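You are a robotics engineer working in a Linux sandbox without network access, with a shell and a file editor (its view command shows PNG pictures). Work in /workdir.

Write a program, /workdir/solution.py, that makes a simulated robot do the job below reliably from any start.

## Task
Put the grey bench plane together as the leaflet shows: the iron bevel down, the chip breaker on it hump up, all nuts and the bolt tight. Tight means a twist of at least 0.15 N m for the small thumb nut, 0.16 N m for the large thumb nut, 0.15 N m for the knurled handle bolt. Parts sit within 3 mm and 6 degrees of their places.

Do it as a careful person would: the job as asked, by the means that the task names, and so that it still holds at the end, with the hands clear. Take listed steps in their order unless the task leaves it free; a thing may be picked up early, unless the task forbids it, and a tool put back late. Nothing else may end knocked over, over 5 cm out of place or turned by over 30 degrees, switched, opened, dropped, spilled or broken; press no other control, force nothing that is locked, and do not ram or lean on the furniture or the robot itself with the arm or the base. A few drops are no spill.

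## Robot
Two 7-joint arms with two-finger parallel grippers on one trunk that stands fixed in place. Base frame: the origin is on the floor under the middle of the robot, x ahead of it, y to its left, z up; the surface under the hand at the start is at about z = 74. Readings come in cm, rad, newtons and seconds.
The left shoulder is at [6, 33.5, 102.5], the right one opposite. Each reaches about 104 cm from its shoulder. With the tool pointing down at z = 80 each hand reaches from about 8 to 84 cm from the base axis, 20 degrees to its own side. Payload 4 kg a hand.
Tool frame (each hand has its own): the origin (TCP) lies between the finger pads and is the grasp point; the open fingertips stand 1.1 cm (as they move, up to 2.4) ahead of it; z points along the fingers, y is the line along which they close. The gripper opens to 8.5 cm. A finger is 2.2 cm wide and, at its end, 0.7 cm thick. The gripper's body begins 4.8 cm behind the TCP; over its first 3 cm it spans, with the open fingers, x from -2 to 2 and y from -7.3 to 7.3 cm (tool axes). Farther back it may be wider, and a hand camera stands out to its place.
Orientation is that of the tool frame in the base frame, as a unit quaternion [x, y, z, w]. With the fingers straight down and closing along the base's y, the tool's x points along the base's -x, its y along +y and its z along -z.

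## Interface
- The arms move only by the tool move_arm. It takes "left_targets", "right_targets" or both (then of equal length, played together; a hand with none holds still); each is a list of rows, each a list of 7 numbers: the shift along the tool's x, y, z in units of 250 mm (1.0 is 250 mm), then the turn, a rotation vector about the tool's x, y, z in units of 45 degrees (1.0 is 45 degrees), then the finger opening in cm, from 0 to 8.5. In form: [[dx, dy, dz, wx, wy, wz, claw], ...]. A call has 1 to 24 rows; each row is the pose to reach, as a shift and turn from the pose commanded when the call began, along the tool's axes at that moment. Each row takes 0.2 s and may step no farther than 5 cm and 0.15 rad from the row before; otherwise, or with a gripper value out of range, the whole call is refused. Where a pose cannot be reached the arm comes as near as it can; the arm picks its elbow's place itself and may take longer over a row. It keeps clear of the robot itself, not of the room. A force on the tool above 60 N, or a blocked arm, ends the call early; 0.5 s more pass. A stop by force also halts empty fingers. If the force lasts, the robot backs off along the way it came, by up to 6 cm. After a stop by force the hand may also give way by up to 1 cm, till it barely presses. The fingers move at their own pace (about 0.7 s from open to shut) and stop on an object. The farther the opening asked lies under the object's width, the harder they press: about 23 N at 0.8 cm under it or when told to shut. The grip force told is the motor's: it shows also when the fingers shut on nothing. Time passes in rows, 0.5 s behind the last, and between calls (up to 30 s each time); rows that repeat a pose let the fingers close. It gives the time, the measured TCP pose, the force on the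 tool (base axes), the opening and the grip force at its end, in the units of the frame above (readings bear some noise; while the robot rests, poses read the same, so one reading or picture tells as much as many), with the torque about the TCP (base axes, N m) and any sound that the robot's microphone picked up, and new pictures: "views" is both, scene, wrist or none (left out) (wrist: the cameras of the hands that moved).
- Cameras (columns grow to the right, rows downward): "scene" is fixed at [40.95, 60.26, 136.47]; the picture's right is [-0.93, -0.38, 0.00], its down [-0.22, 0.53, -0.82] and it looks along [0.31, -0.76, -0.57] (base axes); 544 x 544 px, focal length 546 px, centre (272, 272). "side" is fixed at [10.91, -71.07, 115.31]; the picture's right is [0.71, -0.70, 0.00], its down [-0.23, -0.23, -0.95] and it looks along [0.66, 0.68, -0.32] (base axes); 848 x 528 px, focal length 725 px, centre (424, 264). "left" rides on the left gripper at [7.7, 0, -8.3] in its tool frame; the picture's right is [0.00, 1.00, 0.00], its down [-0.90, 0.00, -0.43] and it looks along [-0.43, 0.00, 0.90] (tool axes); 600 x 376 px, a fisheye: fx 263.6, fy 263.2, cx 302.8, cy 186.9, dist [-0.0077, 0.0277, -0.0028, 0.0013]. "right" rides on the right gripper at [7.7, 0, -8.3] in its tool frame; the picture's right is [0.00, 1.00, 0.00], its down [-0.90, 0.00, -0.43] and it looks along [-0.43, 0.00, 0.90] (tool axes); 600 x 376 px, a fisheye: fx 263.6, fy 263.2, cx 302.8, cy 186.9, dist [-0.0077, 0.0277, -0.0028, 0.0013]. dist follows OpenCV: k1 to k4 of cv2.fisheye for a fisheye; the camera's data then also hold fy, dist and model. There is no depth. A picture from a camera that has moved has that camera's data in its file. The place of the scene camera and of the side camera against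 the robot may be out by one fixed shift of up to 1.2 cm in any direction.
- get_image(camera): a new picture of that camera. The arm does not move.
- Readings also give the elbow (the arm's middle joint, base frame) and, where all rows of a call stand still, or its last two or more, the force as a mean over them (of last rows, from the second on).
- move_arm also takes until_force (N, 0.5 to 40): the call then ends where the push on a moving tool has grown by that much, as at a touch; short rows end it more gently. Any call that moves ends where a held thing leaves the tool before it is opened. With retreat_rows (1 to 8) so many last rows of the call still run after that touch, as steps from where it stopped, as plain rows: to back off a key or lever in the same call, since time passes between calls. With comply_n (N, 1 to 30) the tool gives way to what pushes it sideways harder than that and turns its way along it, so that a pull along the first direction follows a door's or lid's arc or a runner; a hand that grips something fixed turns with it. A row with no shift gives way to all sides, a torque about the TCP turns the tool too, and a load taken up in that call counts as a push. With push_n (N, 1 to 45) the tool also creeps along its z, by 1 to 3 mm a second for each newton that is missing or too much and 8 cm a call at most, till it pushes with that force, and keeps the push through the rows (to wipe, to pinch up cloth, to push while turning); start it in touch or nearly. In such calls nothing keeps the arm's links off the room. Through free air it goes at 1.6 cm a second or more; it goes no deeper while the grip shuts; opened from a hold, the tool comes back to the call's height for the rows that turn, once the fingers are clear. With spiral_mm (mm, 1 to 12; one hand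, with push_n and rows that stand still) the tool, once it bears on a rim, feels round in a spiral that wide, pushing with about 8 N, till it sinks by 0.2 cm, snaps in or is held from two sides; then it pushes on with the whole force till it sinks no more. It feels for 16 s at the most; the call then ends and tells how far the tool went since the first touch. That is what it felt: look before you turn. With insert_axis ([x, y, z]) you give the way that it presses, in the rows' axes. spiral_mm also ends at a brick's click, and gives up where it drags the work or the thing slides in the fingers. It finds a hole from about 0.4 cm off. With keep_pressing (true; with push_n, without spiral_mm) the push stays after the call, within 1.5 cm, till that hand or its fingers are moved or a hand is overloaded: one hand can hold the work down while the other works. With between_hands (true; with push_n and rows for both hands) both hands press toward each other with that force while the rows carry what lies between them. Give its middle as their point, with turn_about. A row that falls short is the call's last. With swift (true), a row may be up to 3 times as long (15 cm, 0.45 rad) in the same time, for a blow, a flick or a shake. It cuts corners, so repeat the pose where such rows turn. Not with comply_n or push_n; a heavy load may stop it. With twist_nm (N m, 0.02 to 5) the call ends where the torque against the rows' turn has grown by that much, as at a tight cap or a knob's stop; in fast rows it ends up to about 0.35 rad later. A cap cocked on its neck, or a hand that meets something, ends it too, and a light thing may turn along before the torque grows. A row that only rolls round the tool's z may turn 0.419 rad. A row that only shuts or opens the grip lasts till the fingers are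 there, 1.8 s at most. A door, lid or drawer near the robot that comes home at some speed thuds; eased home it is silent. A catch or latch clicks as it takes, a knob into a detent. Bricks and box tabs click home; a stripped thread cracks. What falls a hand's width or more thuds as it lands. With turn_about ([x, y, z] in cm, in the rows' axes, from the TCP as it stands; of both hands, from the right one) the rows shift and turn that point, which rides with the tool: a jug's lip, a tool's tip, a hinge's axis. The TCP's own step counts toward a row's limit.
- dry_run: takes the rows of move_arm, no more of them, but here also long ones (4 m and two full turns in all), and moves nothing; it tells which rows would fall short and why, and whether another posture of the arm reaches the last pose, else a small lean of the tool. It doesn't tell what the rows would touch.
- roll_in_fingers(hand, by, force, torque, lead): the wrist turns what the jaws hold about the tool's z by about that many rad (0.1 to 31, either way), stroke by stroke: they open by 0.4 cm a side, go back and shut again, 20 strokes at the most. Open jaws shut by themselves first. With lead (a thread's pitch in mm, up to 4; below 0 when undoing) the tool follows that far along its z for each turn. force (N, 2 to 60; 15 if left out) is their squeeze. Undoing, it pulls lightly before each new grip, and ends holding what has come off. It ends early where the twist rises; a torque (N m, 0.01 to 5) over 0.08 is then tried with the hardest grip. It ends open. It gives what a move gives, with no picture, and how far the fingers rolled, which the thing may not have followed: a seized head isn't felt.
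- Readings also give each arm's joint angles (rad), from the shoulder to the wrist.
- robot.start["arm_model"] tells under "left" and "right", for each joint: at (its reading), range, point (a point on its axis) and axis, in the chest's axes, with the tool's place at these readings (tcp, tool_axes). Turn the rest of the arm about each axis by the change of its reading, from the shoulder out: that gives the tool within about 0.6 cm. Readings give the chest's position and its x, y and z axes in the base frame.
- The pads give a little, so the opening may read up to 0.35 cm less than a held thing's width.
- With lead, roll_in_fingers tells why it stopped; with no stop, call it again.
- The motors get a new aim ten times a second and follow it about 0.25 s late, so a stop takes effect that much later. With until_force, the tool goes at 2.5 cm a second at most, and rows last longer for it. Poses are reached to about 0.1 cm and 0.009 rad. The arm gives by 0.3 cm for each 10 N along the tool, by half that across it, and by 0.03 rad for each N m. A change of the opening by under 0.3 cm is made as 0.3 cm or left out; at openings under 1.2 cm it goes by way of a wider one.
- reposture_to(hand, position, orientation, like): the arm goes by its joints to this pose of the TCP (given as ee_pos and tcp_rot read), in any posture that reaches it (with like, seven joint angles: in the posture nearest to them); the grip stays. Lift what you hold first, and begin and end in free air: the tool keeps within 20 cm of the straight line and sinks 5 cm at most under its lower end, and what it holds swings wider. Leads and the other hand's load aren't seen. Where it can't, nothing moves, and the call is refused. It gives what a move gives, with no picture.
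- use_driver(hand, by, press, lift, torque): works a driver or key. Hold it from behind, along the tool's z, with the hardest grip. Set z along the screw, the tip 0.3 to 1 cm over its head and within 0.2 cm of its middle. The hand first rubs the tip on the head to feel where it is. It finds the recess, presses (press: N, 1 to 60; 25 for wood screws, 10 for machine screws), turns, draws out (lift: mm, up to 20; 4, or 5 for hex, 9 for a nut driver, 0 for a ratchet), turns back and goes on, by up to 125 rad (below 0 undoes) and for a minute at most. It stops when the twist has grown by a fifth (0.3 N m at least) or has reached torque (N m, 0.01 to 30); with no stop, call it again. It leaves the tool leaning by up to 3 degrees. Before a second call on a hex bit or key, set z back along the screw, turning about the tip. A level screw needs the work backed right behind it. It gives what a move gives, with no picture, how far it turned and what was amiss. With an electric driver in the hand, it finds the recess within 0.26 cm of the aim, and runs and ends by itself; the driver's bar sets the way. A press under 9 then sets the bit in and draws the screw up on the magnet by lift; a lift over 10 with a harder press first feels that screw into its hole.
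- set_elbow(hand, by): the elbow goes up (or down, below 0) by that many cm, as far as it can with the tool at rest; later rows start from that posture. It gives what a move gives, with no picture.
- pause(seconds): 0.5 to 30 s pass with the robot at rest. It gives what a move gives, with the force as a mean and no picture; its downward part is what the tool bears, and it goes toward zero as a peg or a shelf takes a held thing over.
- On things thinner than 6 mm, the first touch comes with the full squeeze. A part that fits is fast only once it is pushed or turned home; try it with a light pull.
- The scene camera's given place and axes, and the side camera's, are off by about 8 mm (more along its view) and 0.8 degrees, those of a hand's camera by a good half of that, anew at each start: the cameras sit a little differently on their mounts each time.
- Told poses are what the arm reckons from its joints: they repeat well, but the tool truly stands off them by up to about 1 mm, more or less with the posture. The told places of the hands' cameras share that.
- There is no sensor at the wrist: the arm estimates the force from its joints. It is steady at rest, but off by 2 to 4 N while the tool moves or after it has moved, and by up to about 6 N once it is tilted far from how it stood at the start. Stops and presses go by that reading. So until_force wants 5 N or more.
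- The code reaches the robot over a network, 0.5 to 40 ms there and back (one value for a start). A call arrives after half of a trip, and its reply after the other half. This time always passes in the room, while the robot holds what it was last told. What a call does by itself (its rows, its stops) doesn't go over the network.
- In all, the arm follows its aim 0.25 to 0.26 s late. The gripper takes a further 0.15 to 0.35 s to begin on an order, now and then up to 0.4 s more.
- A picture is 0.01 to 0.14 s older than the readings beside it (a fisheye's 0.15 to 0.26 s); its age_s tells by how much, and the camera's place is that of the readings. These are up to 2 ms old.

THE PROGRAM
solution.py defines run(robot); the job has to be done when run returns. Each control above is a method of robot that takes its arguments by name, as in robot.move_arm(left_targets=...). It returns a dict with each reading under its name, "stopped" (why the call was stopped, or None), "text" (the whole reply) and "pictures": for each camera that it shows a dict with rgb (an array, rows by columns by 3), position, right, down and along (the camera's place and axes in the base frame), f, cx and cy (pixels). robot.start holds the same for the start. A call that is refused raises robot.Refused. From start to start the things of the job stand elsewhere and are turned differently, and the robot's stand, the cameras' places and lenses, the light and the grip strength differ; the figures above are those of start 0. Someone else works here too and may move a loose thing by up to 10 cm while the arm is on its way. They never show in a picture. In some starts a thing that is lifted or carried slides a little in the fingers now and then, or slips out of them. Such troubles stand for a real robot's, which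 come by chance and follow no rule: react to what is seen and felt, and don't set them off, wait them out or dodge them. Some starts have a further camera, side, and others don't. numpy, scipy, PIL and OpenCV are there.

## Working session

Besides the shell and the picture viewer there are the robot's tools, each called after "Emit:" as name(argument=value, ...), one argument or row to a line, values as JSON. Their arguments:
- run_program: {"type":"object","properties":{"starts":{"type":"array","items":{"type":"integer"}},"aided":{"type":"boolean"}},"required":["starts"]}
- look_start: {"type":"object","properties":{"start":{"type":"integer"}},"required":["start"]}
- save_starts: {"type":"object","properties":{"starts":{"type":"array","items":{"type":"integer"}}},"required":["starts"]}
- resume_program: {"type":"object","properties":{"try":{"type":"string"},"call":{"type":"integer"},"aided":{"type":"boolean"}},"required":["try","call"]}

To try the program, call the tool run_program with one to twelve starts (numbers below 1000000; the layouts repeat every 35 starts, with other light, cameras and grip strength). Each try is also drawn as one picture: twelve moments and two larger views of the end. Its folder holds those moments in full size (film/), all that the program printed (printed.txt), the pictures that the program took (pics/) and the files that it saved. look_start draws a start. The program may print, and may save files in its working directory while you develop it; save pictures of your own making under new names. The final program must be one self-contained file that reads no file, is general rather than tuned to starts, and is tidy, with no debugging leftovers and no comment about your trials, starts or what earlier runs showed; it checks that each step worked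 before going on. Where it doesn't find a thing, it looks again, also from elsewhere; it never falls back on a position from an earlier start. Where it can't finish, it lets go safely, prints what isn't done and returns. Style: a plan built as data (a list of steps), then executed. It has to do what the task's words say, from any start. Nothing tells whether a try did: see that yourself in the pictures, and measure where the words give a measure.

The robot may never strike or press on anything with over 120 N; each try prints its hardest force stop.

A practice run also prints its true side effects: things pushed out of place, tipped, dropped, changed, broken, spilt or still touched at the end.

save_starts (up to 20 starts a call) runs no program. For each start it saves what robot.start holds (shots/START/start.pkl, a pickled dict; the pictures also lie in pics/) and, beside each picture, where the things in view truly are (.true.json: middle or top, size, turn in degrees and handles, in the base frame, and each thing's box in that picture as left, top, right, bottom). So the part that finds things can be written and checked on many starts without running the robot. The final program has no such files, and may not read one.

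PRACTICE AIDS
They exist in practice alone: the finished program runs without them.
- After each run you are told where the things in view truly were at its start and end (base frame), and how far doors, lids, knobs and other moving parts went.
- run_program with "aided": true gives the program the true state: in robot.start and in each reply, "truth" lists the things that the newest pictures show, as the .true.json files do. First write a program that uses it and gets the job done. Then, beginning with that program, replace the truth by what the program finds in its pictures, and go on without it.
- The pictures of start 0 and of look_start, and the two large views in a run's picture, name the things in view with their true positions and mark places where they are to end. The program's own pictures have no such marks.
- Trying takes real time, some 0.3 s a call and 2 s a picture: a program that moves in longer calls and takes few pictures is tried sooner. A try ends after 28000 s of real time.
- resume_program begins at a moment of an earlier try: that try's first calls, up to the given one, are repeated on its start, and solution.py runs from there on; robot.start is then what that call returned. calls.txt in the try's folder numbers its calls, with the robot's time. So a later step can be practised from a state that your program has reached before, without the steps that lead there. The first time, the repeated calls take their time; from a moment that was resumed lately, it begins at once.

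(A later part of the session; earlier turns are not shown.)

View /tmp/a.png

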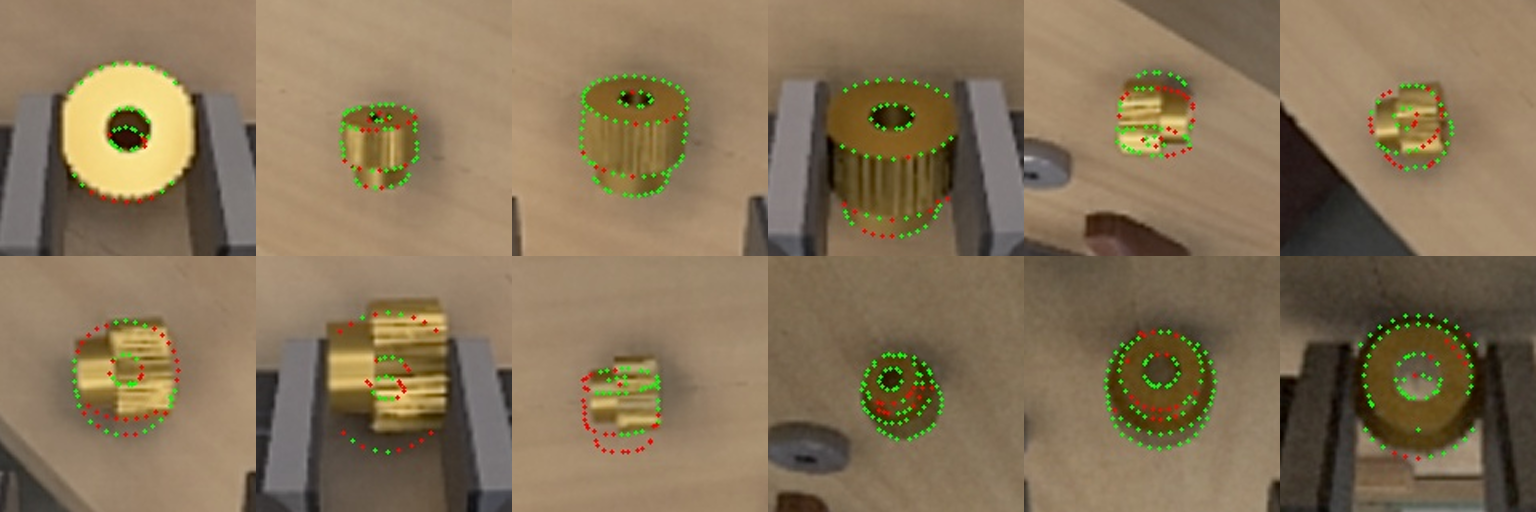

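```bash
cd /workdir && wc -l src/* && cat build.sh && cat src/a_geometry.py src/b_shapes.py
```

```text
    76 src/a_geometry.py
   151 src/b_shapes.py
   194 src/c_models.py
   240 src/d_vision.py
   175 src/e_motion.py
   277 src/f_search.py
   517 src/g_bench.py
   388 src/h_job.py
    67 src/z_dev.py
  2085 total
#!/bin/bash
# build.sh            -> development solution.py (log.txt, pictures, watchdog)
# build.sh state.pkl  -> the same, resuming from a saved step
# build.sh final      -> the finished program
cd /workdir
if [ "$1" = final ]; then cat src/[a-y]_*.py | grep -v '# DEV$' > solution.py
else cat src/[a-z]_*.py > solution.py
  [ -n "$1" ] && python3 -c "import zlib;print('BLOB=',repr(zlib.compress(open('$1','rb').read())))" >> solution.py
  [ -n "$2" ] && cat $2 >> solution.py
fi
python3 -m py_compile solution.py && wc -l solution.py
import contextlib
import copy
import itertools
from dataclasses import dataclass, replace

import cv2
import numpy as np
from scipy import ndimage
from scipy.spatial import ConvexHull, cKDTree
from scipy.spatial.transform import Rotation


# ---------------------------------------------------------------- geometry

X, Y, Z = np.eye(3)
DEG = np.pi / 180
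norm = np.linalg.norm


def unit(v):
    return v / (norm(v, axis=-1, keepdims=True) + 1e-20)


def ramp(value, zero, one):
    return np.clip((value - zero) / (one - zero), 0, 1)


def shift(x=0.0, y=0.0, z=0.0):
    pose = np.eye(4)
    pose[:3, 3] = x, y, z
    return pose


def turn(rotvec):
    pose = np.eye(4)
    pose[:3, :3] = cv2.Rodrigues(np.array(rotvec, float))[0]
    return pose


def rotvec_of(pose):
    return Rotation.from_matrix(pose[:3, :3]).as_rotvec()


def inverse(pose):
    result = np.eye(4)
    result[:3, :3] = pose[:3, :3].T
    result[:3, 3] = -pose[:3, 3] @ pose[:3, :3]
    return result


def rigid(pose):
    """A pose freed of the rounding errors that products of poses pile up."""
    return shift(*pose[:3, 3]) @ turn(rotvec_of(pose))


def apply(pose, points):
    return np.asarray(points) @ pose[:3, :3].T + pose[:3, 3]


def swing(a, b):
    """The shortest rotation vector that takes direction a to direction b."""
    axis = np.cross(a, b + 1e-8 * X)
    return unit(axis) * np.arctan2(norm(axis), np.dot(a, b))


def about(point, rotvec):
    """A turn about an axis through a point."""
    return shift(*point) @ turn(rotvec) @ shift(*-np.asarray(point))


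DOWN = turn(X * np.pi)


def pointing_down(x, y, z, yaw):
    """The tool pointing down, with its camera on the side that the yaw names."""
    return shift(x, y, z) @ turn(Z * yaw) @ DOWN


# ------------------------------------------------------------ solid models

def oval(corners=32, power=2.0):
    angle = (np.arange(corners) + 0.5) * 2 * np.pi / corners
    points = np.stack([np.cos(angle), np.sin(angle)], 1)
    return np.sign(points) * np.abs(points) ** (2 / power)


class Loft:
    """An outline swept along z through levels (z, x offset, x scale, y scale)."""

    def __init__(self, outline, levels, pose=np.eye(4), hollow=False):
        self.outline = np.array(outline, float)
        self.levels = np.array(levels, float)
        self.pose, self.hollow = pose, hollow
        z, offset, sx, sy = self.levels.T[:, :, None]
        ox, oy = self.outline.T
        self.rings = apply(pose, np.stack([offset + sx * ox, sy * oy, z + 0 * ox], -1))

    def edges(self):
        """Every mesh edge as its two ends and the normals of its two faces."""
        here, ahead = self.rings, np.roll(self.rings, -1, 1)
        side = unit(np.cross(ahead[1:] - here[:-1], here[1:] - ahead[:-1]))
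        cap = np.broadcast_to(self.pose[:3, 2], side[:1].shape)
        faces = np.concatenate([-cap, -side if self.hollow else side, cap])
        found = [np.stack([here, ahead, faces[:-1], faces[1:]], 2)]
        if not self.hollow:
            found.append(np.stack([here[:-1], here[1:], side, np.roll(side, 1, 1)], 2))
        return np.concatenate([group.reshape(-1, 4, 3) for group in found])

    def contains(self, points):
        x, y, z = apply(inverse(self.pose), points).T
        heights = self.levels[:, 0]
        offset, sx, sy = (np.interp(z, heights, column) for column in self.levels.T[1:])
        scale = 500 / np.abs(self.outline).max()
        mask = np.zeros((1024, 1024), np.uint8)
        cv2.fillPoly(mask, [np.rint(self.outline * scale + 512).astype(np.int32)], 1)
        col, row = (np.clip(np.rint(v * scale + 512), 0, 1023).astype(int)
                    for v in ((x - offset) / sx, y / sy))
        return (mask[row, col] > 0) & (z >= heights[0]) & (z <= heights[-1])


def lathe(profile, pose=np.eye(4), hollow=False):
    """A round solid from (z, radius) pairs."""
    return Loft(oval(), [(z, 0, r, r) for z, r in profile], pose, hollow)


def bore(x, radius, top):
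    return lathe([(0, radius), (top, radius)], shift(x), hollow=True)


def bar(sections, pose=np.eye(4)):
    """A solid of rectangular sections (x, bottom, top, half width)."""
    levels = [(x, -(low + high) / 2, (high - low) / 2, half) for x, low, high, half in sections]
    return Loft([(-1, -1), (1, -1), (1, 1), (-1, 1)], levels, pose @ turn(Y * np.pi / 2))


def pin(radius, height, pose, taper=0.1):
    return lathe([(0, radius), (height - taper, radius), (height, radius - 0.11)], pose)


class Shape:
    """A union of lofts: edge samples for fitting, voxels for hiding, skin for clearance."""

    CELL = 0.1

    def __init__(self, *lofts, spacing=0.2):
        edges = np.concatenate([loft.edges() for loft in lofts])
        length = norm(edges[:, 1] - edges[:, 0], axis=1)
        count = np.maximum(1, np.rint(length / spacing)).astype(int)
        start, end, self.face_a, self.face_b = np.repeat(edges, count, 0).transpose(1, 0, 2)
        part = np.concatenate([(np.arange(n) + 0.5) / n for n in count])
        self.points = start + (end - start) * part[:, None]
        self.tangents = unit(end - start)
        self.sharp = np.sum(self.face_a * self.face_b, 1) < 0.55
        self.corners = np.concatenate([loft.rings.reshape(-1, 3) for loft in lofts])
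        self.slabs = [np.concatenate(pair) for loft in lofts if not loft.hollow
                      for pair in zip(loft.rings, loft.rings[1:])]
        self.low = self.corners.min(0) - 1.5 * self.CELL
        self.middle = (self.corners.min(0) + self.corners.max(0)) / 2
        self.radius = norm(self.corners - self.middle, axis=1).max()
        self.voxels = np.zeros(self.cells(self.corners.max(0)) + 3, bool)
        for loft in lofts:
            cells = self.cells(loft.rings.reshape(-1, 3))
            cells = np.argwhere(np.ones(np.ptp(cells, axis=0) + 1, bool)) + cells.min(0)
            inside = cells[loft.contains(cells * self.CELL + self.low)]
            self.voxels[tuple(inside.T)] = not loft.hollow
        skin = np.argwhere(self.voxels & ~ndimage.binary_erosion(self.voxels))
        skin = np.random.default_rng(0).permutation(skin)
        self.skin = skin[np.unique(skin // 4, axis=0, return_index=True)[1]] * self.CELL + self.low

    def cells(self, points):
        return np.rint((points - self.low) / self.CELL).astype(int)

    def hides(self, points, eye):
        """Which points the shape hides from an eye, all in the shape's frame."""
        ray = eye - points + 1e-9
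        bounds = np.array([self.low, self.low + (np.array(self.voxels.shape) - 1) * self.CELL])
        crossing = (bounds[:, None] - points) / ray
        enter = np.maximum(crossing.min(0).max(1), 0)
        leave = np.minimum(crossing.max(0).min(1), 1)
        hidden = leave > enter
        if hidden.any():
            steps = int(((leave - enter) * norm(ray, axis=1)).max() / (1.5 * self.CELL)) + 2
            along = np.linspace(enter[hidden], leave[hidden], steps)[..., None]
            cells = self.cells(points[hidden] + along * ray[hidden])
            hidden[hidden] = self.voxels[cells[..., 0], cells[..., 1], cells[..., 2]].any(0)
        return hidden

    def contour(self, eye):
        """The edge samples that show from an eye: points, tangents and points just outside."""
        ray = unit(eye - self.points)
        a, b = np.sum(ray * self.face_a, 1), np.sum(ray * self.face_b, 1)
        keep = np.flatnonzero((a * b < 0) | (self.sharp & (np.minimum(a, b) > 0.1)))
        outside = self.points[keep] + 0.11 * unit(self.face_a[keep] + self.face_b[keep])
        shown = ~self.hides(outside, eye)
        return self.points[keep[shown]], self.tangents[keep[shown]], outside[shown]


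class Kind(Shape):
    """The shape of a loose part, with what it takes to find and to hold it.

    perch is the height at which its stand keeps it, if it has one; twins are the turns that
    leave it looking the same."""

    def __init__(self, *lofts, colour, grasps, perch=None, stands=True):
        super().__init__(*lofts)
        self.colour, self.grasps, self.perch = colour, grasps, perch
        self.round = all(np.ptp(norm(loft.rings[..., :2], axis=2), axis=1).max() < 0.01
                         for loft in lofts)
        self.twins = [turn(Z * k * 15 * DEG) for k in range(24 if self.round else 1)]
        if self.round and np.ptp(lofts[0].levels[:, 2]) == 0:
            self.twins += [about(self.middle, X * np.pi) @ twin for twin in self.twins]
        upright, *others = self.resting_poses()
        self.rests = [upright] * stands + others
        self.stances = self.rests + ([shift(z=perch) @ upright] if perch else [])

    def resting_poses(self):
        """The ways to lie on a plane, upright first, with the centre of mass over the origin."""
        centre = np.argwhere(self.voxels).mean(0) * self.CELL + self.low
        faces = ConvexHull(self.corners - centre).equations
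        found, cone = [(-Z, centre[2])], unit(np.c_[0.4 * oval(180), np.ones(180)])
        for *normal, offset in sorted(faces.tolist(), key=lambda face: -face[3]):
            tipped = apply(turn(swing(Z, normal)), cone)
            stable = ((self.corners - centre) @ tipped.T).max(0).min() > -offset - 0.01
            down = np.array([norm(normal[:2]), 0, normal[2]] if self.round else normal)
            if stable and all(down @ known < 0.9 for known, _ in found):
                found.append((down, -offset))
        return [shift(z=height) @ turn(swing(down, -Z)) @ shift(*-centre) for down, height in found]
```

```bash
cd /workdir && cat src/c_models.py
```

```text
# ------------------------------------------------ the gripper, in the tool frame

WIDE = 8.5
PAD = Shape(bar([(-1.17, -3.87, 0.03, 0.25), (1.27, -3.87, 0.03, 0.25)]))


def fingertip(gap):
    """How far the fingertips stand ahead of the TCP at an opening."""
    return np.sqrt(5.72 ** 2 - (gap / 2 - 0.48) ** 2) - 3.2


def hand_boxes(gap):
    """Boxes (low corner, high corner) round the half of the hand with positive y."""
    tip, y = fingertip(gap), gap / 2
    return np.array([
        [(-1.15, y, tip - 3.9), (1.15, y + 0.7, tip)],
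        [(-0.9, y, tip - 4.2), (0.9, y + 1.35, tip - 0.6)],
        [(-1.45, y, tip - 6), (1.45, y + 3.6, tip - 3.8)],
        [(-1.45, y + 1, tip - 7.5), (1.45, max(y + 3.6, 5.6), tip - 5.4)],
        [(-2, max(0.6, y - 1.5), -5.5), (2, y + 1.3, tip - 5.4)],
        [(-2, 0, -10), (2, 7.3, -4.8)],
        [(-5.6, 0, -35), (4.5, 4.5, -8.4)],
        [(3.7, 0, -13), (10.1, 2.2, -8.1)],
        [(3.7, 0, -17.5), (8.6, 4.7, -13.3)]])


def box_corners(box):
    return np.stack(np.meshgrid(*box.T), -1).reshape(-1, 3)


def finger_hulls(gap):
    """Corners of the boxes that the hand's own camera looks at."""
    return [box_corners(box) * [1, side, 1] for box in hand_boxes(gap)[:6] for side in (-1, 1)]


def hand_points(tool, gap):
    """Points spread through the hand."""
    half = np.concatenate([
        np.stack(np.meshgrid(*(np.linspace(a, b, int((b - a) / 1.2) + 3) for a, b in box.T)),
                 -1).reshape(-1, 3) for box in hand_boxes(gap)])
    return apply(tool, np.concatenate([half, half * [1, -1, 1]]))


def clearance(tool, gap, points):
    """How near the hand comes to any of some points, up to 4 cm."""
    x, y, z = apply(inverse(tool), points).T
    near = np.stack([x, np.abs(y), z], 1)[(np.abs(x - 2) < 12) & (np.abs(y) < 11) & (z < 6.5)]
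    boxes = hand_boxes(gap)
    outside = np.maximum(boxes[:, :1] - near, near - boxes[:, 1:]).clip(0)
    return norm(outside, axis=2).min(initial=4)


def lowest(tool, gap):
    """The height of the hand's lowest corner."""
    upward = np.array([tool[2, 0], -abs(tool[2, 1]), tool[2, 2]])
    return tool[2, 3] + (hand_boxes(gap) * upward).min(1).sum(1).min()


@dataclass(eq=False)
class Grasp:
    """Where the tool stands in a part's frame to hold it across a width."""

    tool: np.ndarray
    width: float
    fitting: float  # how well it suits putting the part on, from 0 to 1
    overhang: float  # how far the fingertips reach past the part where nothing stops them
    lean: float = 0.0  # how far the closing fingers tip the part

    def leaning(self, angle):
        tool = self.tool @ about((0, 0, fingertip(self.width) - 1.4), X * angle)
        return replace(self, tool=tool, fitting=0.0, lean=self.lean + angle)

    @property
    def opening(self):
        return min(self.width + 1.5, 7.2)


SHUT = Grasp(np.eye(4), 0, 0, 0)


def grasps(width, x, z, pitch=0, fitting=0.0, overhang=0.0, frame=np.eye(4)):
    """Fingers closing along y with their tips at x and z, the camera on either side."""
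    tool = frame @ shift(x, 0, z) @ turn(Y * pitch * DEG) @ DOWN @ shift(z=-fingertip(width))
    return [Grasp(tool, width, fitting, overhang),
            Grasp(tool @ turn(Z * np.pi), width, 0.7 * fitting, overhang)]


# ------------------------------------------- the plane's parts, measured in cm
# In every part's frame x runs towards the plane's heel and z along the way it goes on.

BENCH = 74.0
SOLE = 0.5
CHEEK = [(-13.3, 0.78), (-11, 1.17), (-9, 2.15), (-7, 3.79), (-6, 4.31), (-4.7, 4.58),
         (-3.5, 4.49), (-2, 3.77), (0, 2.13), (3, 1.15), (9.7, 0.76)]
HANDLE_SECTIONS = [(0, -3.74, 3.65), (0.9, -3.77, 3.66), (1.5, -2.78, 3.65), (2.1, -1.48, 3.6),
                   (2.7, -1.14, 3.5), (3.8, -0.82, 3.31), (5.5, -0.97, 2.65), (7.5, -1.58, 1.7),
                   (8.4, -1.9, 1.52), (9.3, -2.17, 1.42), (9.8, -2.15, 1.68),
                   (10.3, -2.08, 2.17), (10.9, -1.77, 3.21), (11.38, -1.27, 3.87)]
BED = shift(-10.01) @ turn(-Y * 45 * DEG) @ shift(5.4)
GREY, BRASS, BROWN, OTHER = range(4)

BODY = Kind(
    bar([(x, 0, SOLE, half) for x, half in
         [(-14.8, 1.4), (-14.4, 2.49), (-13.6, 3.1), (11.8, 3.1), (14.3, 2.4), (14.8, 1.15)]]),
    *(bar([(x, 0, top, 0.2) for x, top in CHEEK], shift(y=y)) for y in (-2.9, 2.9)),
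    Loft([(-7.81, -2.7), (-6.26, -2.7), (-6.26, 2.7), (-7.81, 2.7)],
         [(0, 0, 1, 1), (SOLE, 0, 1, 1)], hollow=True),
    pin(0.38, 6.72, shift(-12.21, 0, SOLE)), pin(0.3, 1.6, shift(3.6, 0, SOLE)),
    pin(0.3, 0.9, shift(7.6, 0, SOLE), 0.25), pin(0.3, 0.9, shift(13, 0, SOLE), 0.25),
    bore(10.6, 0.33, SOLE),
    colour=GREY, grasps=[
        *grasps(6.2, -1.6, 0.5, fitting=1), *grasps(6.2, -1.6, 1.8, fitting=0.5),
        *grasps(6.2, -2.2, 1.4, 28, fitting=0.5), grasps(6.2, -1.1, 1.4, -28, fitting=0.5)[0]])
FROG = Kind(
    bar([(-9.75, 0, 0.26, 2.6), (-5.06, 0, 4.95, 2.6), (-5.05, 3.11, 4.96, 2.6),
         (-3.55, 5.43, 6.46, 2.6), (-3.15, 6.05, 6.06, 2.6)]),
    bar([(-5.4, 0, 0.72, 1.8), (1.4, 0, 0.72, 1.8)]), bore(0, 0.44, 0.72),
    pin(0.39, 2.15, BED), pin(0.29, 1.28, BED @ shift(3), 0.25),
    *(bar([(-4.65, 0, 0.01, 0.49), (3.54, 0, 0.01, 0.49)], BED @ shift(y=y))
      for y in (-2.08, 2.08)),
    colour=GREY, grasps=[
        *grasps(5.2, -4.6, 3.6, fitting=1), *grasps(5.2, -5.5, 3.4, 40), *grasps(5.2, -5.4, 1.3, -40),
        *grasps(3.6, -0.4, 0.36, 90), *grasps(3.6, 0, 0.9, 180),
        *(grasp for pitch in (0, 40, 140, 180) for grasp in grasps(
            0.72, 0, 0, pitch, frame=shift(-0.1, 0, 0.36) @ turn(X * 90 * DEG)))])
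HANDLE = Kind(
    Loft(oval(power=3.6), [(z, (a + b) / 2, (b - a) / 2, 1.15 + 0.004 * z)
                           for z, a, b in HANDLE_SECTIONS]),
    bore(0, 0.36, 11.38),
    colour=BROWN, grasps=[
        *grasps(2.39, -0.2, 8.5, fitting=1), *grasps(2.39, -0.2, 8, 30), *grasps(2.39, 0, 8, -30),
        *grasps(2.33, 0.8, 2.5, 180),
        *(grasp.leaning(lean * DEG) for grasp in grasps(2.39, -0.2, 8.5) for lean in (-8, 8)),
        *(grasp for pitch in (-85, -55, 55, 85) for grasp in grasps(
            3.45, -0.55 * np.sign(pitch), abs(pitch) / 50, pitch,
            frame=shift(0.85, 0, 5.15) @ turn(-Y * 16.5 * DEG) @ turn(Z * 90 * DEG)))])
IRON = Kind(
    bar([(-6, 0.24, 0.26, 2.555), (-5.45, 0, 0.26, 2.555), (8.15, 0, 0.26, 2.555),
         (10.52, 0, 0.26, 1.57)]),
    bore(0, 0.44, 0.26), bore(3, 0.35, 0.26),
    colour=GREY, perch=1.6, grasps=[
        *grasps(5.1, 2.5, -0.5, fitting=1, overhang=0.6),
        *(grasp for x in (-3.5, -1, 6.3) for z, pitch in [(-0.5, 0), (0.76, 180)]
          for grasp in grasps(5.1, x, z, pitch, overhang=0.6))])
BREAKER = Kind(
    bar([(-5.85, 0, 0.05, 2.55), (-5.4, 0.25, 0.42, 2.55), (-4.9, 0.32, 0.5, 2.55),
         (-4, 0, 0.18, 2.55), (4.74, 0, 0.18, 2.55), (6.34, 0, 0.18, 1.65)]),
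    bore(0, 0.44, 0.18), bore(3, 0.36, 0.18),
    colour=GREY, perch=1.6, grasps=[
        *grasps(5.1, 1.1, -0.5, fitting=1, overhang=0.6),
        *(grasp for x in (-2.7, 3.9) for z, pitch in [(-0.5, 0), (0.68, 180)]
          for grasp in grasps(5.1, x, z, pitch, overhang=0.6))])
CAP = Kind(
    bar([(-4.98, 0.25, 0.35, 2.41), (-4.6, 0.33, 0.67, 2.41), (-3.97, 0.3, 0.84, 2.41),
         (-3.8, 0, 0.84, 2.41), (-0.8, 0, 0.84, 2.41), (0.79, 0, 0.84, 1.86),
         (1.97, 0, 0.84, 1.27), (4.81, 0, 0.84, 1.15), (5.44, 0, 0.84, 0.55)]),
    bore(0, 0.47, 0.84), bore(3, 0.39, 0.84),
    colour=BRASS, perch=1.6, grasps=[
        *grasps(2.5, 3.2, 0.05, fitting=1, overhang=0.1), *grasps(4.82, -2.3, 0.72, 180),
        *grasps(4.82, -2.3, 0.1, overhang=0.1)])
SMALL_NUT = Kind(
    lathe([(0, 0.76), (0.63, 0.76), (0.63, 1.04), (1.8, 1.04)]), bore(0, 0.325, 1.8),
    colour=BRASS, grasps=[
        grasps(2.08, 0, 0.3, fitting=1, overhang=0.3)[0], *grasps(2.08, -0.2, 0.65, 25),
        *grasps(2.08, -0.07, 0.98, 45), *grasps(2.08, -0.7, 1.2, 90),
        *grasps(2.08, -0.07, 1.0, 135), grasps(1.52, 0, 0.42, 180)[0]])
LARGE_NUT = Kind(
    lathe([(0, 0.82), (0.45, 0.82), (0.45, 1.59), (1.4, 1.59)]), bore(0, 0.325, 1.4),
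    colour=BRASS, grasps=[
        grasps(3.15, 0, 0.25, fitting=1, overhang=0.2)[0], *grasps(3.15, -0.4, 0.6, 22),
        *grasps(3.15, -0.45, 0.95, 45), *grasps(3.15, -0.8, 0.9, 90),
        *grasps(3.15, -0.45, 0.6, 135), grasps(1.64, 0, 0.38, 180)[0]])
RING = Kind(
    lathe([(0, 1.57), (0.8, 1.57)]), bore(0, 0.43, 0.8),
    colour=GREY, grasps=[grasps(3.18, 0, 0.15, fitting=1)[0], *grasps(3.18, -0.5, 0.54, 22)])
KNOB = Kind(
    lathe([(0, 1.34), (0.3, 1.27), (0.8, 1.05), (1.4, 0.93), (2, 0.99), (2.5, 1.3), (3, 1.63),
           (3.6, 1.78), (4.2, 1.69), (4.7, 1.42), (5.05, 1.09), (5.2, 0.78)]),
    bore(0, 0.42, 5.2),
    colour=BROWN, grasps=[
        grasps(3.5, 0, 2.3, fitting=1)[0], *grasps(3.5, -0.45, 2.6, 25),
        *grasps(3.5, -0.6, 2.9, 42), *grasps(3.5, -0.9, 3.2, 70), *grasps(3.5, -0.9, 3.9, 110),
        grasps(2.65, 0, 0.9, 180)[0]])
BOLT = Kind(
    lathe([(0, 0.28), (12.1, 0.28), (12.1, 1.09), (13.2, 1.09)]),
    colour=BRASS, perch=0.6, stands=False, grasps=[
        grasps(2.2, 0, 11.75, fitting=1, overhang=0.4)[0],
        grasps(2.2, -0.2, 11.95, 14, fitting=0.7, overhang=0.4)[1],
        *(grasp for z in (9.3, 6.5, 3.5) for grasp in grasps(0.56, -0.65, z, 90, overhang=0.3)),
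        *grasps(2.2, -0.9, 12.9, 90)])
BLOCK = Shape(lathe([(0, 2.5), (4.9, 2.5)]))
RACK = Shape(bar([(-3, -1.6, 0, 6), (3, -1.6, 0, 6)]))
```

```bash
cd /workdir && cat src/d_vision.py src/e_motion.py
```

```text
# ------------------------------------------------------------------ vision

# How far a thing may be from where it is expected: cm along x, y and z, then rad about them.
CAMERA = (0.5, 0.5, 0.7, 0.01, 0.01, 0.01)
RESTING = (1, 1, 0.005, 0.002, 0.002, 0.2)
NEARBY = (1, 1, 0.08, 0.004, 0.004, 0.1)
LOOSE = (1, 1, 0.5, 0.15, 0.15, 0.2)
GRIPPED = (0.2, 0.1, 0.02, 0.01, 0.02, 0.01)
SLID = (0.6, 0.1, 0.6, 0.05, 0.15, 0.02)
NUDGED = (0.3, 0.3, 0.1, 0.003, 0.003, 0.03)
PINNED = (0.1, 0.1, 0.003, 0.001, 0.001, 0.02)
SEATED = (0.1, 0.1, 0.3, 0.03, 0.03, 0.05)


class Part:
    """A shape that lies on the bench or rides on a carrier: a hand or another part."""

    def __init__(self, shape, place, carrier=None, lost=False):
        self.shape, self.place, self.carrier, self.lost = shape, place, carrier, lost

    @property
    def pose(self):
        return self.carrier.pose @ self.place if self.carrier else self.place

    @pose.setter
    def pose(self, pose):
        self.place = rigid(inverse(self.carrier.pose) @ pose if self.carrier else pose)

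    def ride_on(self, carrier):
        pose, self.carrier = self.pose, carrier
        self.pose = pose

    def lineage(self):
        return [self, *self.carrier.lineage()] if isinstance(self.carrier, Part) else [self]

    @property
    def middle(self):
        return apply(self.pose, self.shape.middle)

    @property
    def points(self):
        return apply(self.pose, self.shape.skin)

    def hides(self, points, eye):
        back = inverse(self.pose)
        return self.shape.hides(apply(back, points), apply(back, eye))


class Mount:
    """How a hand camera truly sits, relative to its told place, and how it sees the bench."""

    def __init__(self):
        self.pose, self.wood = np.eye(4), None


def sample(image, pixels, interpolation=cv2.INTER_LINEAR):
    grid = pixels.reshape(-1, pixels.shape[-2], 2).astype(np.float32)
    values = cv2.remap(image, grid, None, interpolation)
    return values.reshape(pixels.shape[:-1] + image.shape[2:])


class View:
    """A picture from a hand camera."""

    def __init__(self, picture, arm):
        self.lens, self.arm, self.mount, self.tool = picture, arm, arm.mount, arm.pose
        axes = np.stack([picture["right"], picture["down"], picture["along"]], 1)
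        self.told = shift(*picture["position"]) @ turn(rotvec_of(axes))
        self.image = cv2.GaussianBlur(np.float32(picture["rgb"]), (0, 0), 0.5)
        self.colours = None
        self.past_hand = self.free_of_hand(arm.pose, arm.gap)
        self.usable = self.past_hand & ~self.silhouette(arm.load, 3) if arm.load else self.past_hand
        self.pads = [Part(PAD, arm.pose @ shift(0, side * (arm.gap / 2 + 0.27), fingertip(arm.gap)))
                     for side in (-1, 1)]

    def carried_along(self):
        """The view of what the hand holds, as if taken from where the hand is now."""
        view = copy.copy(self)
        view.told, view.usable = self.arm.pose @ inverse(self.tool) @ self.told, self.past_hand
        return view

    @property
    def pose(self):
        return self.told @ self.mount.pose

    def project(self, points):
        x, y, z = np.moveaxis(apply(inverse(self.pose), points), -1, 0)
        lens, radius = self.lens, np.hypot(x, y) + 1e-9
        angle = np.minimum(np.arctan2(radius, z), 1.5)
        if lens.get("model") == "fisheye":
            scale = angle * np.polyval([*lens["dist"][::-1], 1], angle ** 2) / radius
        else:
            scale = np.tan(angle) / radius
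        return np.stack([lens["cx"] + lens["f"] * x * scale,
                         lens["cy"] + lens.get("fy", lens["f"]) * y * scale], -1)

    def free_of_hand(self, tool, gap):
        """The pixels inside the lens's circle that the gripper does not cover."""
        mask = np.zeros(self.image.shape[:2], np.uint8)
        centre = round(self.lens["cx"]), round(self.lens["cy"])
        cv2.circle(mask, centre, int(0.48 * mask.shape[1]), 1, -1)
        mask[[0, 1, -2, -1]] = 0
        for corners in finger_hulls(gap):
            pixels = np.rint(self.project(apply(tool, corners))).astype(np.int32)
            cv2.fillConvexPoly(mask, cv2.convexHull(pixels), 0)
        return cv2.erode(mask, np.ones((5, 5), np.uint8))

    def silhouette(self, part, margin=0):
        mask = np.zeros(self.image.shape[:2], np.uint8)
        for slab in part.shape.slabs:
            pixels = np.rint(self.project(apply(part.pose, slab))).astype(np.int32)
            cv2.fillConvexPoly(mask, cv2.convexHull(pixels), 1)
        return cv2.dilate(mask, np.ones((2 * margin + 1,) * 2, np.uint8))

    def shows(self, pixels):
        return sample(self.usable, pixels, cv2.INTER_NEAREST) > 0


class Outline:
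    """The visible edge samples of one part in one view."""

    STEP = 0.5

    def __init__(self, view, part, others=()):
        if part.carrier is view.arm:
            view, others = view.carried_along(), ()
        self.view, self.part = view, part
        eye = view.pose[:3, 3]
        points, tangents, outside = part.shape.contour(apply(inverse(part.pose), eye))
        pixels = view.project(apply(part.pose, points))
        keep = np.zeros(len(points), bool)
        if len(points):
            keep[np.unique(np.floor(pixels / 2.5) @ [1, 4096], return_index=True)[1]] = True
            keep &= view.shows(pixels) | (part in view.pads)
        for other in others:
            if other is not part and other.carrier is not view.arm and keep.any():
                keep[keep] = ~other.hides(apply(part.pose, outside[keep]), eye)
        self.points, self.tangents = points[keep], tangents[keep]

    def __len__(self):
        return len(self.points)

    def match(self, reach):
        """For each sample: pixels to the nearest clear edge, trust in it, and pixels per cm."""
        view, pose = self.view, self.part.pose
        world = apply(pose, self.points)
        pixels = view.project(world)
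        slope = np.stack([view.project(world + 0.01 * a) - pixels for a in (X, Y, Z)], 2) / 0.01
        along = unit(np.einsum("nij,nj->ni", slope, self.tangents @ pose[:3, :3].T))
        across = along[:, ::-1] * [-1, 1]
        offsets = np.arange(-reach - 1, reach + 1.01, self.STEP)
        line = pixels[:, None] + offsets[:, None] * across[:, None]
        a, b, c = (sample(view.image, line + k * along[:, None], cv2.INTER_CUBIC)
                   for k in (-1.2, 0, 1.2))
        mean = (a + b + c) / 3
        contrast = norm(mean[:, 2:] - mean[:, :-2], axis=2)
        askew = norm(c - a, axis=2)[:, 2:-2] / 2.4
        left, peak, right = contrast[:, :-2], contrast[:, 1:-1], contrast[:, 2:]
        offsets = offsets[2:-2]
        trust = np.clip((peak - 1.5 * askew - 2) / 8, 0, 1) * (peak > left) * (peak >= right)
        merit = trust * np.sqrt(peak) * np.exp(-0.8 * (offsets / reach) ** 2)
        best = np.arange(len(self)), merit.argmax(1)
        bend = np.maximum(2 * peak[best] - left[best] - right[best], 1e-6)
        fine = np.clip((right[best] - left[best]) / (2 * bend), -0.5, 0.5)
        miss = offsets[best[1]] + self.STEP * fine
        return miss, trust[best], np.einsum("ni,nij->nj", across, slope)


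def outlines(views, parts, others=()):
    found = (Outline(view, part, [*parts, *others]) for view in views for part in parts)
    return [outline for outline in found if len(outline) >= 8]


def fit(views, parts, freedom, reaches, others=()):
    """Move parts and mounts until the model edges lie on the picture edges.

    freedom maps each movable thing to (frame, spread): how far it may shift along and turn
    about that frame's axes. A mount's frame is the camera's own, given as None."""
    things = list(freedom)
    stiffness = 1 / np.concatenate([freedom[thing][1] for thing in things]) ** 2
    moved = np.zeros(len(stiffness))
    for reach in reaches:
        seen = outlines(views, parts, others)
        seen += [Outline(view, pad) for view in views for pad in view.pads
                 if view.mount in freedom and reach <= 2]
        for _ in range(3):
            normal, pull = np.diag(stiffness), -stiffness * moved
            for outline in seen:
                miss, trust, slope = outline.match(reach)
                world = apply(outline.part.pose, outline.points)
                rows = np.zeros((len(miss), len(moved)))
                for thing in (*outline.part.lineage(), outline.view.mount):
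                    if thing in freedom:
                        frame, sign = freedom[thing][0], 1
                        if frame is None:
                            frame, sign = outline.view.pose, -1
                        first = 6 * things.index(thing)
                        lever = np.cross(world - frame[:3, 3], slope)
                        rows[:, first:first + 3] = sign * slope @ frame[:3, :3]
                        rows[:, first + 3:first + 6] = sign * lever @ frame[:3, :3]
                weight = trust / (reach ** 2 + 12 * miss ** 2)
                normal += rows.T @ (rows * weight[:, None])
                pull += rows.T @ (miss * weight)
            step = np.linalg.solve(normal, pull)
            moved += step
            for thing, change in zip(things, step.reshape(-1, 6)):
                frame, motion = freedom[thing][0], shift(*change[:3]) @ turn(change[3:])
                if frame is None:
                    thing.pose = thing.pose @ motion
                else:
                    thing.pose = frame @ motion @ inverse(frame) @ thing.pose


def edge_support(views, part, others=()):
    """The share of a part's visible model edges that the pictures confirm."""
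    hits = total = 0
    for outline in outlines(views, [part], others):
        miss, trust, _ = outline.match(1.5)
        hits += np.sum(trust * (np.abs(miss) < 1.2))
        total += len(outline)
    return hits / (total + 5)


def best_fit(views, part, trials, others=()):
    """Fit a part from several (pose, frame, spread, reaches); return the best one's support.

    A later trial has to do clearly better than an earlier one."""
    best, support = part.pose, -1
    for pose, frame, spread, reaches in trials:
        part.pose = pose
        fit(views, [part], {part: (frame, spread)}, reaches, others)
        found = edge_support(views, part, others)
        if found > support + 0.06:
            best, support = part.pose, found
        if support > 0.78:
            break
    part.pose = best
    return support


# ------------------------------------------------------------------ motion

class Trouble(Exception):
    """A step did not go as planned."""


def between(start, goal, stride, laps=0):
    """Poses along a straight line, in steps that a row can take, with whole rolls added."""
    way, tilt = (goal - start)[:3, 3], swing(start[:3, 2], goal[:3, 2])
    twist = rotvec_of(inverse(turn(tilt) @ start) @ goal)[2] + 2 * np.pi * laps
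    if not norm(way) < 200:
        raise Trouble("a goal lies outside the workspace")
    rows = int(max(norm(way) / stride, np.hypot(norm(tilt), twist) / 0.13)) + 1
    return [shift(*way * t) @ about(start[:3, 3], tilt * t) @ start @ turn(Z * twist * t)
            for t in np.arange(1, rows + 1) / rows]


def arch(path):
    """Each pose of a path with a share that is 0 at both ends and 1 in the middle."""
    return zip(path, np.sin(np.linspace(0, np.pi, len(path))))


class Arm:
    """One arm with its gripper and camera."""

    NEAREST, FARTHEST = 27.0, 72.6  # from the shoulder to the wrist
    SHARPEST = 1.95  # the wrist's bend

    def __init__(self, robot, hand):
        self.robot, self.hand = robot, hand
        self.side = 1 if hand == "left" else -1
        model = robot.start["arm_model"][hand]
        joints = np.array([*model["point"][1::2], model["tcp"]])
        self.shoulder = joints[0] + robot.start["chest position"]
        self.upper, self.fore, self.stem = norm(np.diff(joints, axis=0), axis=1)
        self.home = pointing_down(32, 52 * self.side, 106, 40 * DEG * self.side)
        self.mount = Mount()
        self.claw, self.load, self.grasp = WIDE, None, None
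        self.note(robot.start)
        self.aim = self.pose

    def note(self, reply):
        def reading(name):
            return np.array(reply[f"{self.hand}_{name}"])
        rotation = Rotation.from_quat(reading("tcp_rot")).as_rotvec()
        self.pose = shift(*reading("ee_pos")) @ turn(rotation)
        self.force, self.torque = reading("contact_force"), reading("ft_torque")
        self.gap, self.squeeze = float(reading("finger_gap")), float(reading("finger_force"))
        self.joints, self.stopped = reading("joint angles"), reply["stopped"]
        self.reply = reply  # DEV

    def wrist(self, pose):
        """The way from the shoulder to the wrist."""
        return pose[:3, 3] - self.stem * pose[:3, 2] - self.shoulder

    def posture(self, pose):
        """The joint angles that reach a pose with the elbow up."""
        x, y, z = self.wrist(pose)
        cosine = (x * x + y * y + z * z - self.upper ** 2 - self.fore ** 2)
        elbow = np.arccos(np.clip(cosine / (2 * self.upper * self.fore), -1, 1))
        heading = np.arctan2(y, x)
        lean = np.arctan2(np.hypot(x, y), z) - np.arctan2(
            self.fore * np.sin(elbow), self.upper + self.fore * np.cos(elbow))
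        hand = (turn(Z * heading) @ turn(Y * (lean + elbow))).T @ pose
        sway, roll = np.arctan2(hand[1, 2], hand[0, 2]), np.arctan2(-hand[2, 1], hand[2, 0])
        bend = np.arccos(np.clip(hand[2, 2], -1, 1))
        return np.array([-heading * self.side, lean, 0, elbow, sway * self.side, bend,
                         roll * self.side])

    def ease(self, pose):
        """How far a pose is from the arm's limits: below 0 out of reach, 1 comfortable."""
        distance, (sway, bend, roll) = norm(self.wrist(pose)), self.posture(pose)[4:]
        return min(1, (self.FARTHEST - distance) / 4, (distance - self.NEAREST) / 5,
                   (2.2 - abs(sway)) / 0.4, (bend - 0.2) / 0.2, (self.SHARPEST - bend) / 0.2,
                   (2.8 - abs(roll)) / 0.6)

    def raised(self, pose, height):
        """A pose brought up to a height, and towards the shoulder or away till it is in reach."""
        pose = shift(z=max(0, height - pose[2, 3])) @ pose
        outward = unit(self.wrist(pose) * (X + Y))
        trials = (shift(*outward * way) @ pose for way in sorted(range(-40, 15), key=abs))
        return next((trial for trial in trials if self.NEAREST < norm(self.wrist(trial)) < self.FARTHEST
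                     and self.posture(trial)[5] < self.SHARPEST), pose)

    def course(self, goal):
        """Poses from here to a goal, rolled and righted in the way that the wrist takes best."""
        def strain(path):
            joints = np.unwrap([self.joints, *map(self.posture, path)], axis=0)
            return np.abs(np.diff(joints, axis=0)).sum() + 5 * (np.abs(joints) - 2.8).clip(0).sum()

        paths = [[self.aim, *between(self.aim, goal, 3.0, laps)] for laps in (0, 1, -1)]
        paths += [[about(pose[:3, 3], share * swing(pose[:3, 2], -Z)) @ pose
                   for pose, share in arch(path)] for path in paths]
        return min(paths, key=strain)

    def follow(self, poses, claws=None, touching=False, **options):
        """Play poses as rows of move_arm; False if the robot stopped early or fell short."""
        claws, touching = claws or [self.claw] * len(poses), touching or bool(options)
        for first in range(0, len(poses), 24):
            rows, back = [], inverse(self.aim)
            for pose, claw in zip(poses[first:first + 24], claws[first:first + 24]):
                step = back @ pose
                rows.append(np.r_[step[:3, 3] / 25, rotvec_of(step) / (45 * DEG), claw].tolist())
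            self.note(self.robot.move_arm(**{f"{self.hand}_targets": rows}, **options))
            self.aim, self.claw = rigid(pose), claw
            arrived = not self.stopped and self.is_at(pose, 1.0, 0.06)
            if not arrived or not (touching or self.is_at(pose, 0.2, 0.015)):
                self.aim = self.pose
            self.check_load()
            if not arrived:
                return False
        return True

    def check_load(self):
        if self.load and (self.squeeze < 4 or self.gap < 0.7 * self.grasp.width - 0.2):
            self.load.ride_on(None)
            self.load.lost, self.load = True, None
            self.grip(self.grasp.opening)
            raise Trouble("it slipped out of the fingers")

    def is_at(self, pose, distance, angle):
        error = inverse(pose) @ self.pose
        return norm(error[:3, 3]) < distance and norm(rotvec_of(error)) < angle

    def line(self, goal, stride=4.0, **options):
        return self.follow(between(self.aim, goal, stride), **options)

    def slide(self, way, stride=4.0, **options):
        return self.line(shift(*way) @ self.aim, stride, **options)

    def settle(self, goal):
        """Go to a pose close by, and nudge the tool until its reading agrees."""
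        self.line(goal, 1.0)
        for _ in range(3):
            error = inverse(self.pose) @ goal
            if norm(error[:2, 3]) < 0.05:
                break
            self.follow([self.aim @ shift(*0.55 * error[:3, 3]) @ turn(0.4 * rotvec_of(error))])

    def reposture(self, pose):
        """Go to a pose in free air by the joints, elbow up; False if the robot finds no way."""
        try:
            self.note(self.robot.reposture_to(
                hand=self.hand, position=pose[:3, 3].tolist(), like=self.posture(pose).tolist(),
                orientation=Rotation.from_matrix(pose[:3, :3]).as_quat().tolist()))
        except self.robot.Refused:
            print("reposture refused")  # DEV
            return False
        self.aim = self.pose
        return not self.stopped

    def lift_elbow(self):
        with contextlib.suppress(self.robot.Refused):
            self.note(self.robot.set_elbow(hand=self.hand, by=30))
        self.aim = self.pose

    def grip(self, claw):
        self.follow([self.aim], [float(np.clip(claw, 0, WIDE))], touching=True)

    def let_go(self, carrier=None, back=5.0):
        """Leave the load to a carrier or to the bench, and draw the fingers off it."""
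        self.load.ride_on(carrier)
        self.load = None
        self.grip(self.gap + 0.9)
        if back:
            self.line(self.aim @ shift(z=-back), 2.0)

    def look(self):
        self.note(self.robot.pause(seconds=0.5))
        self.check_load()
        picture = self.robot.get_image(camera=self.hand)["pictures"][self.hand]
        dev_save(self, picture)  # DEV
        return View(picture, self)
```

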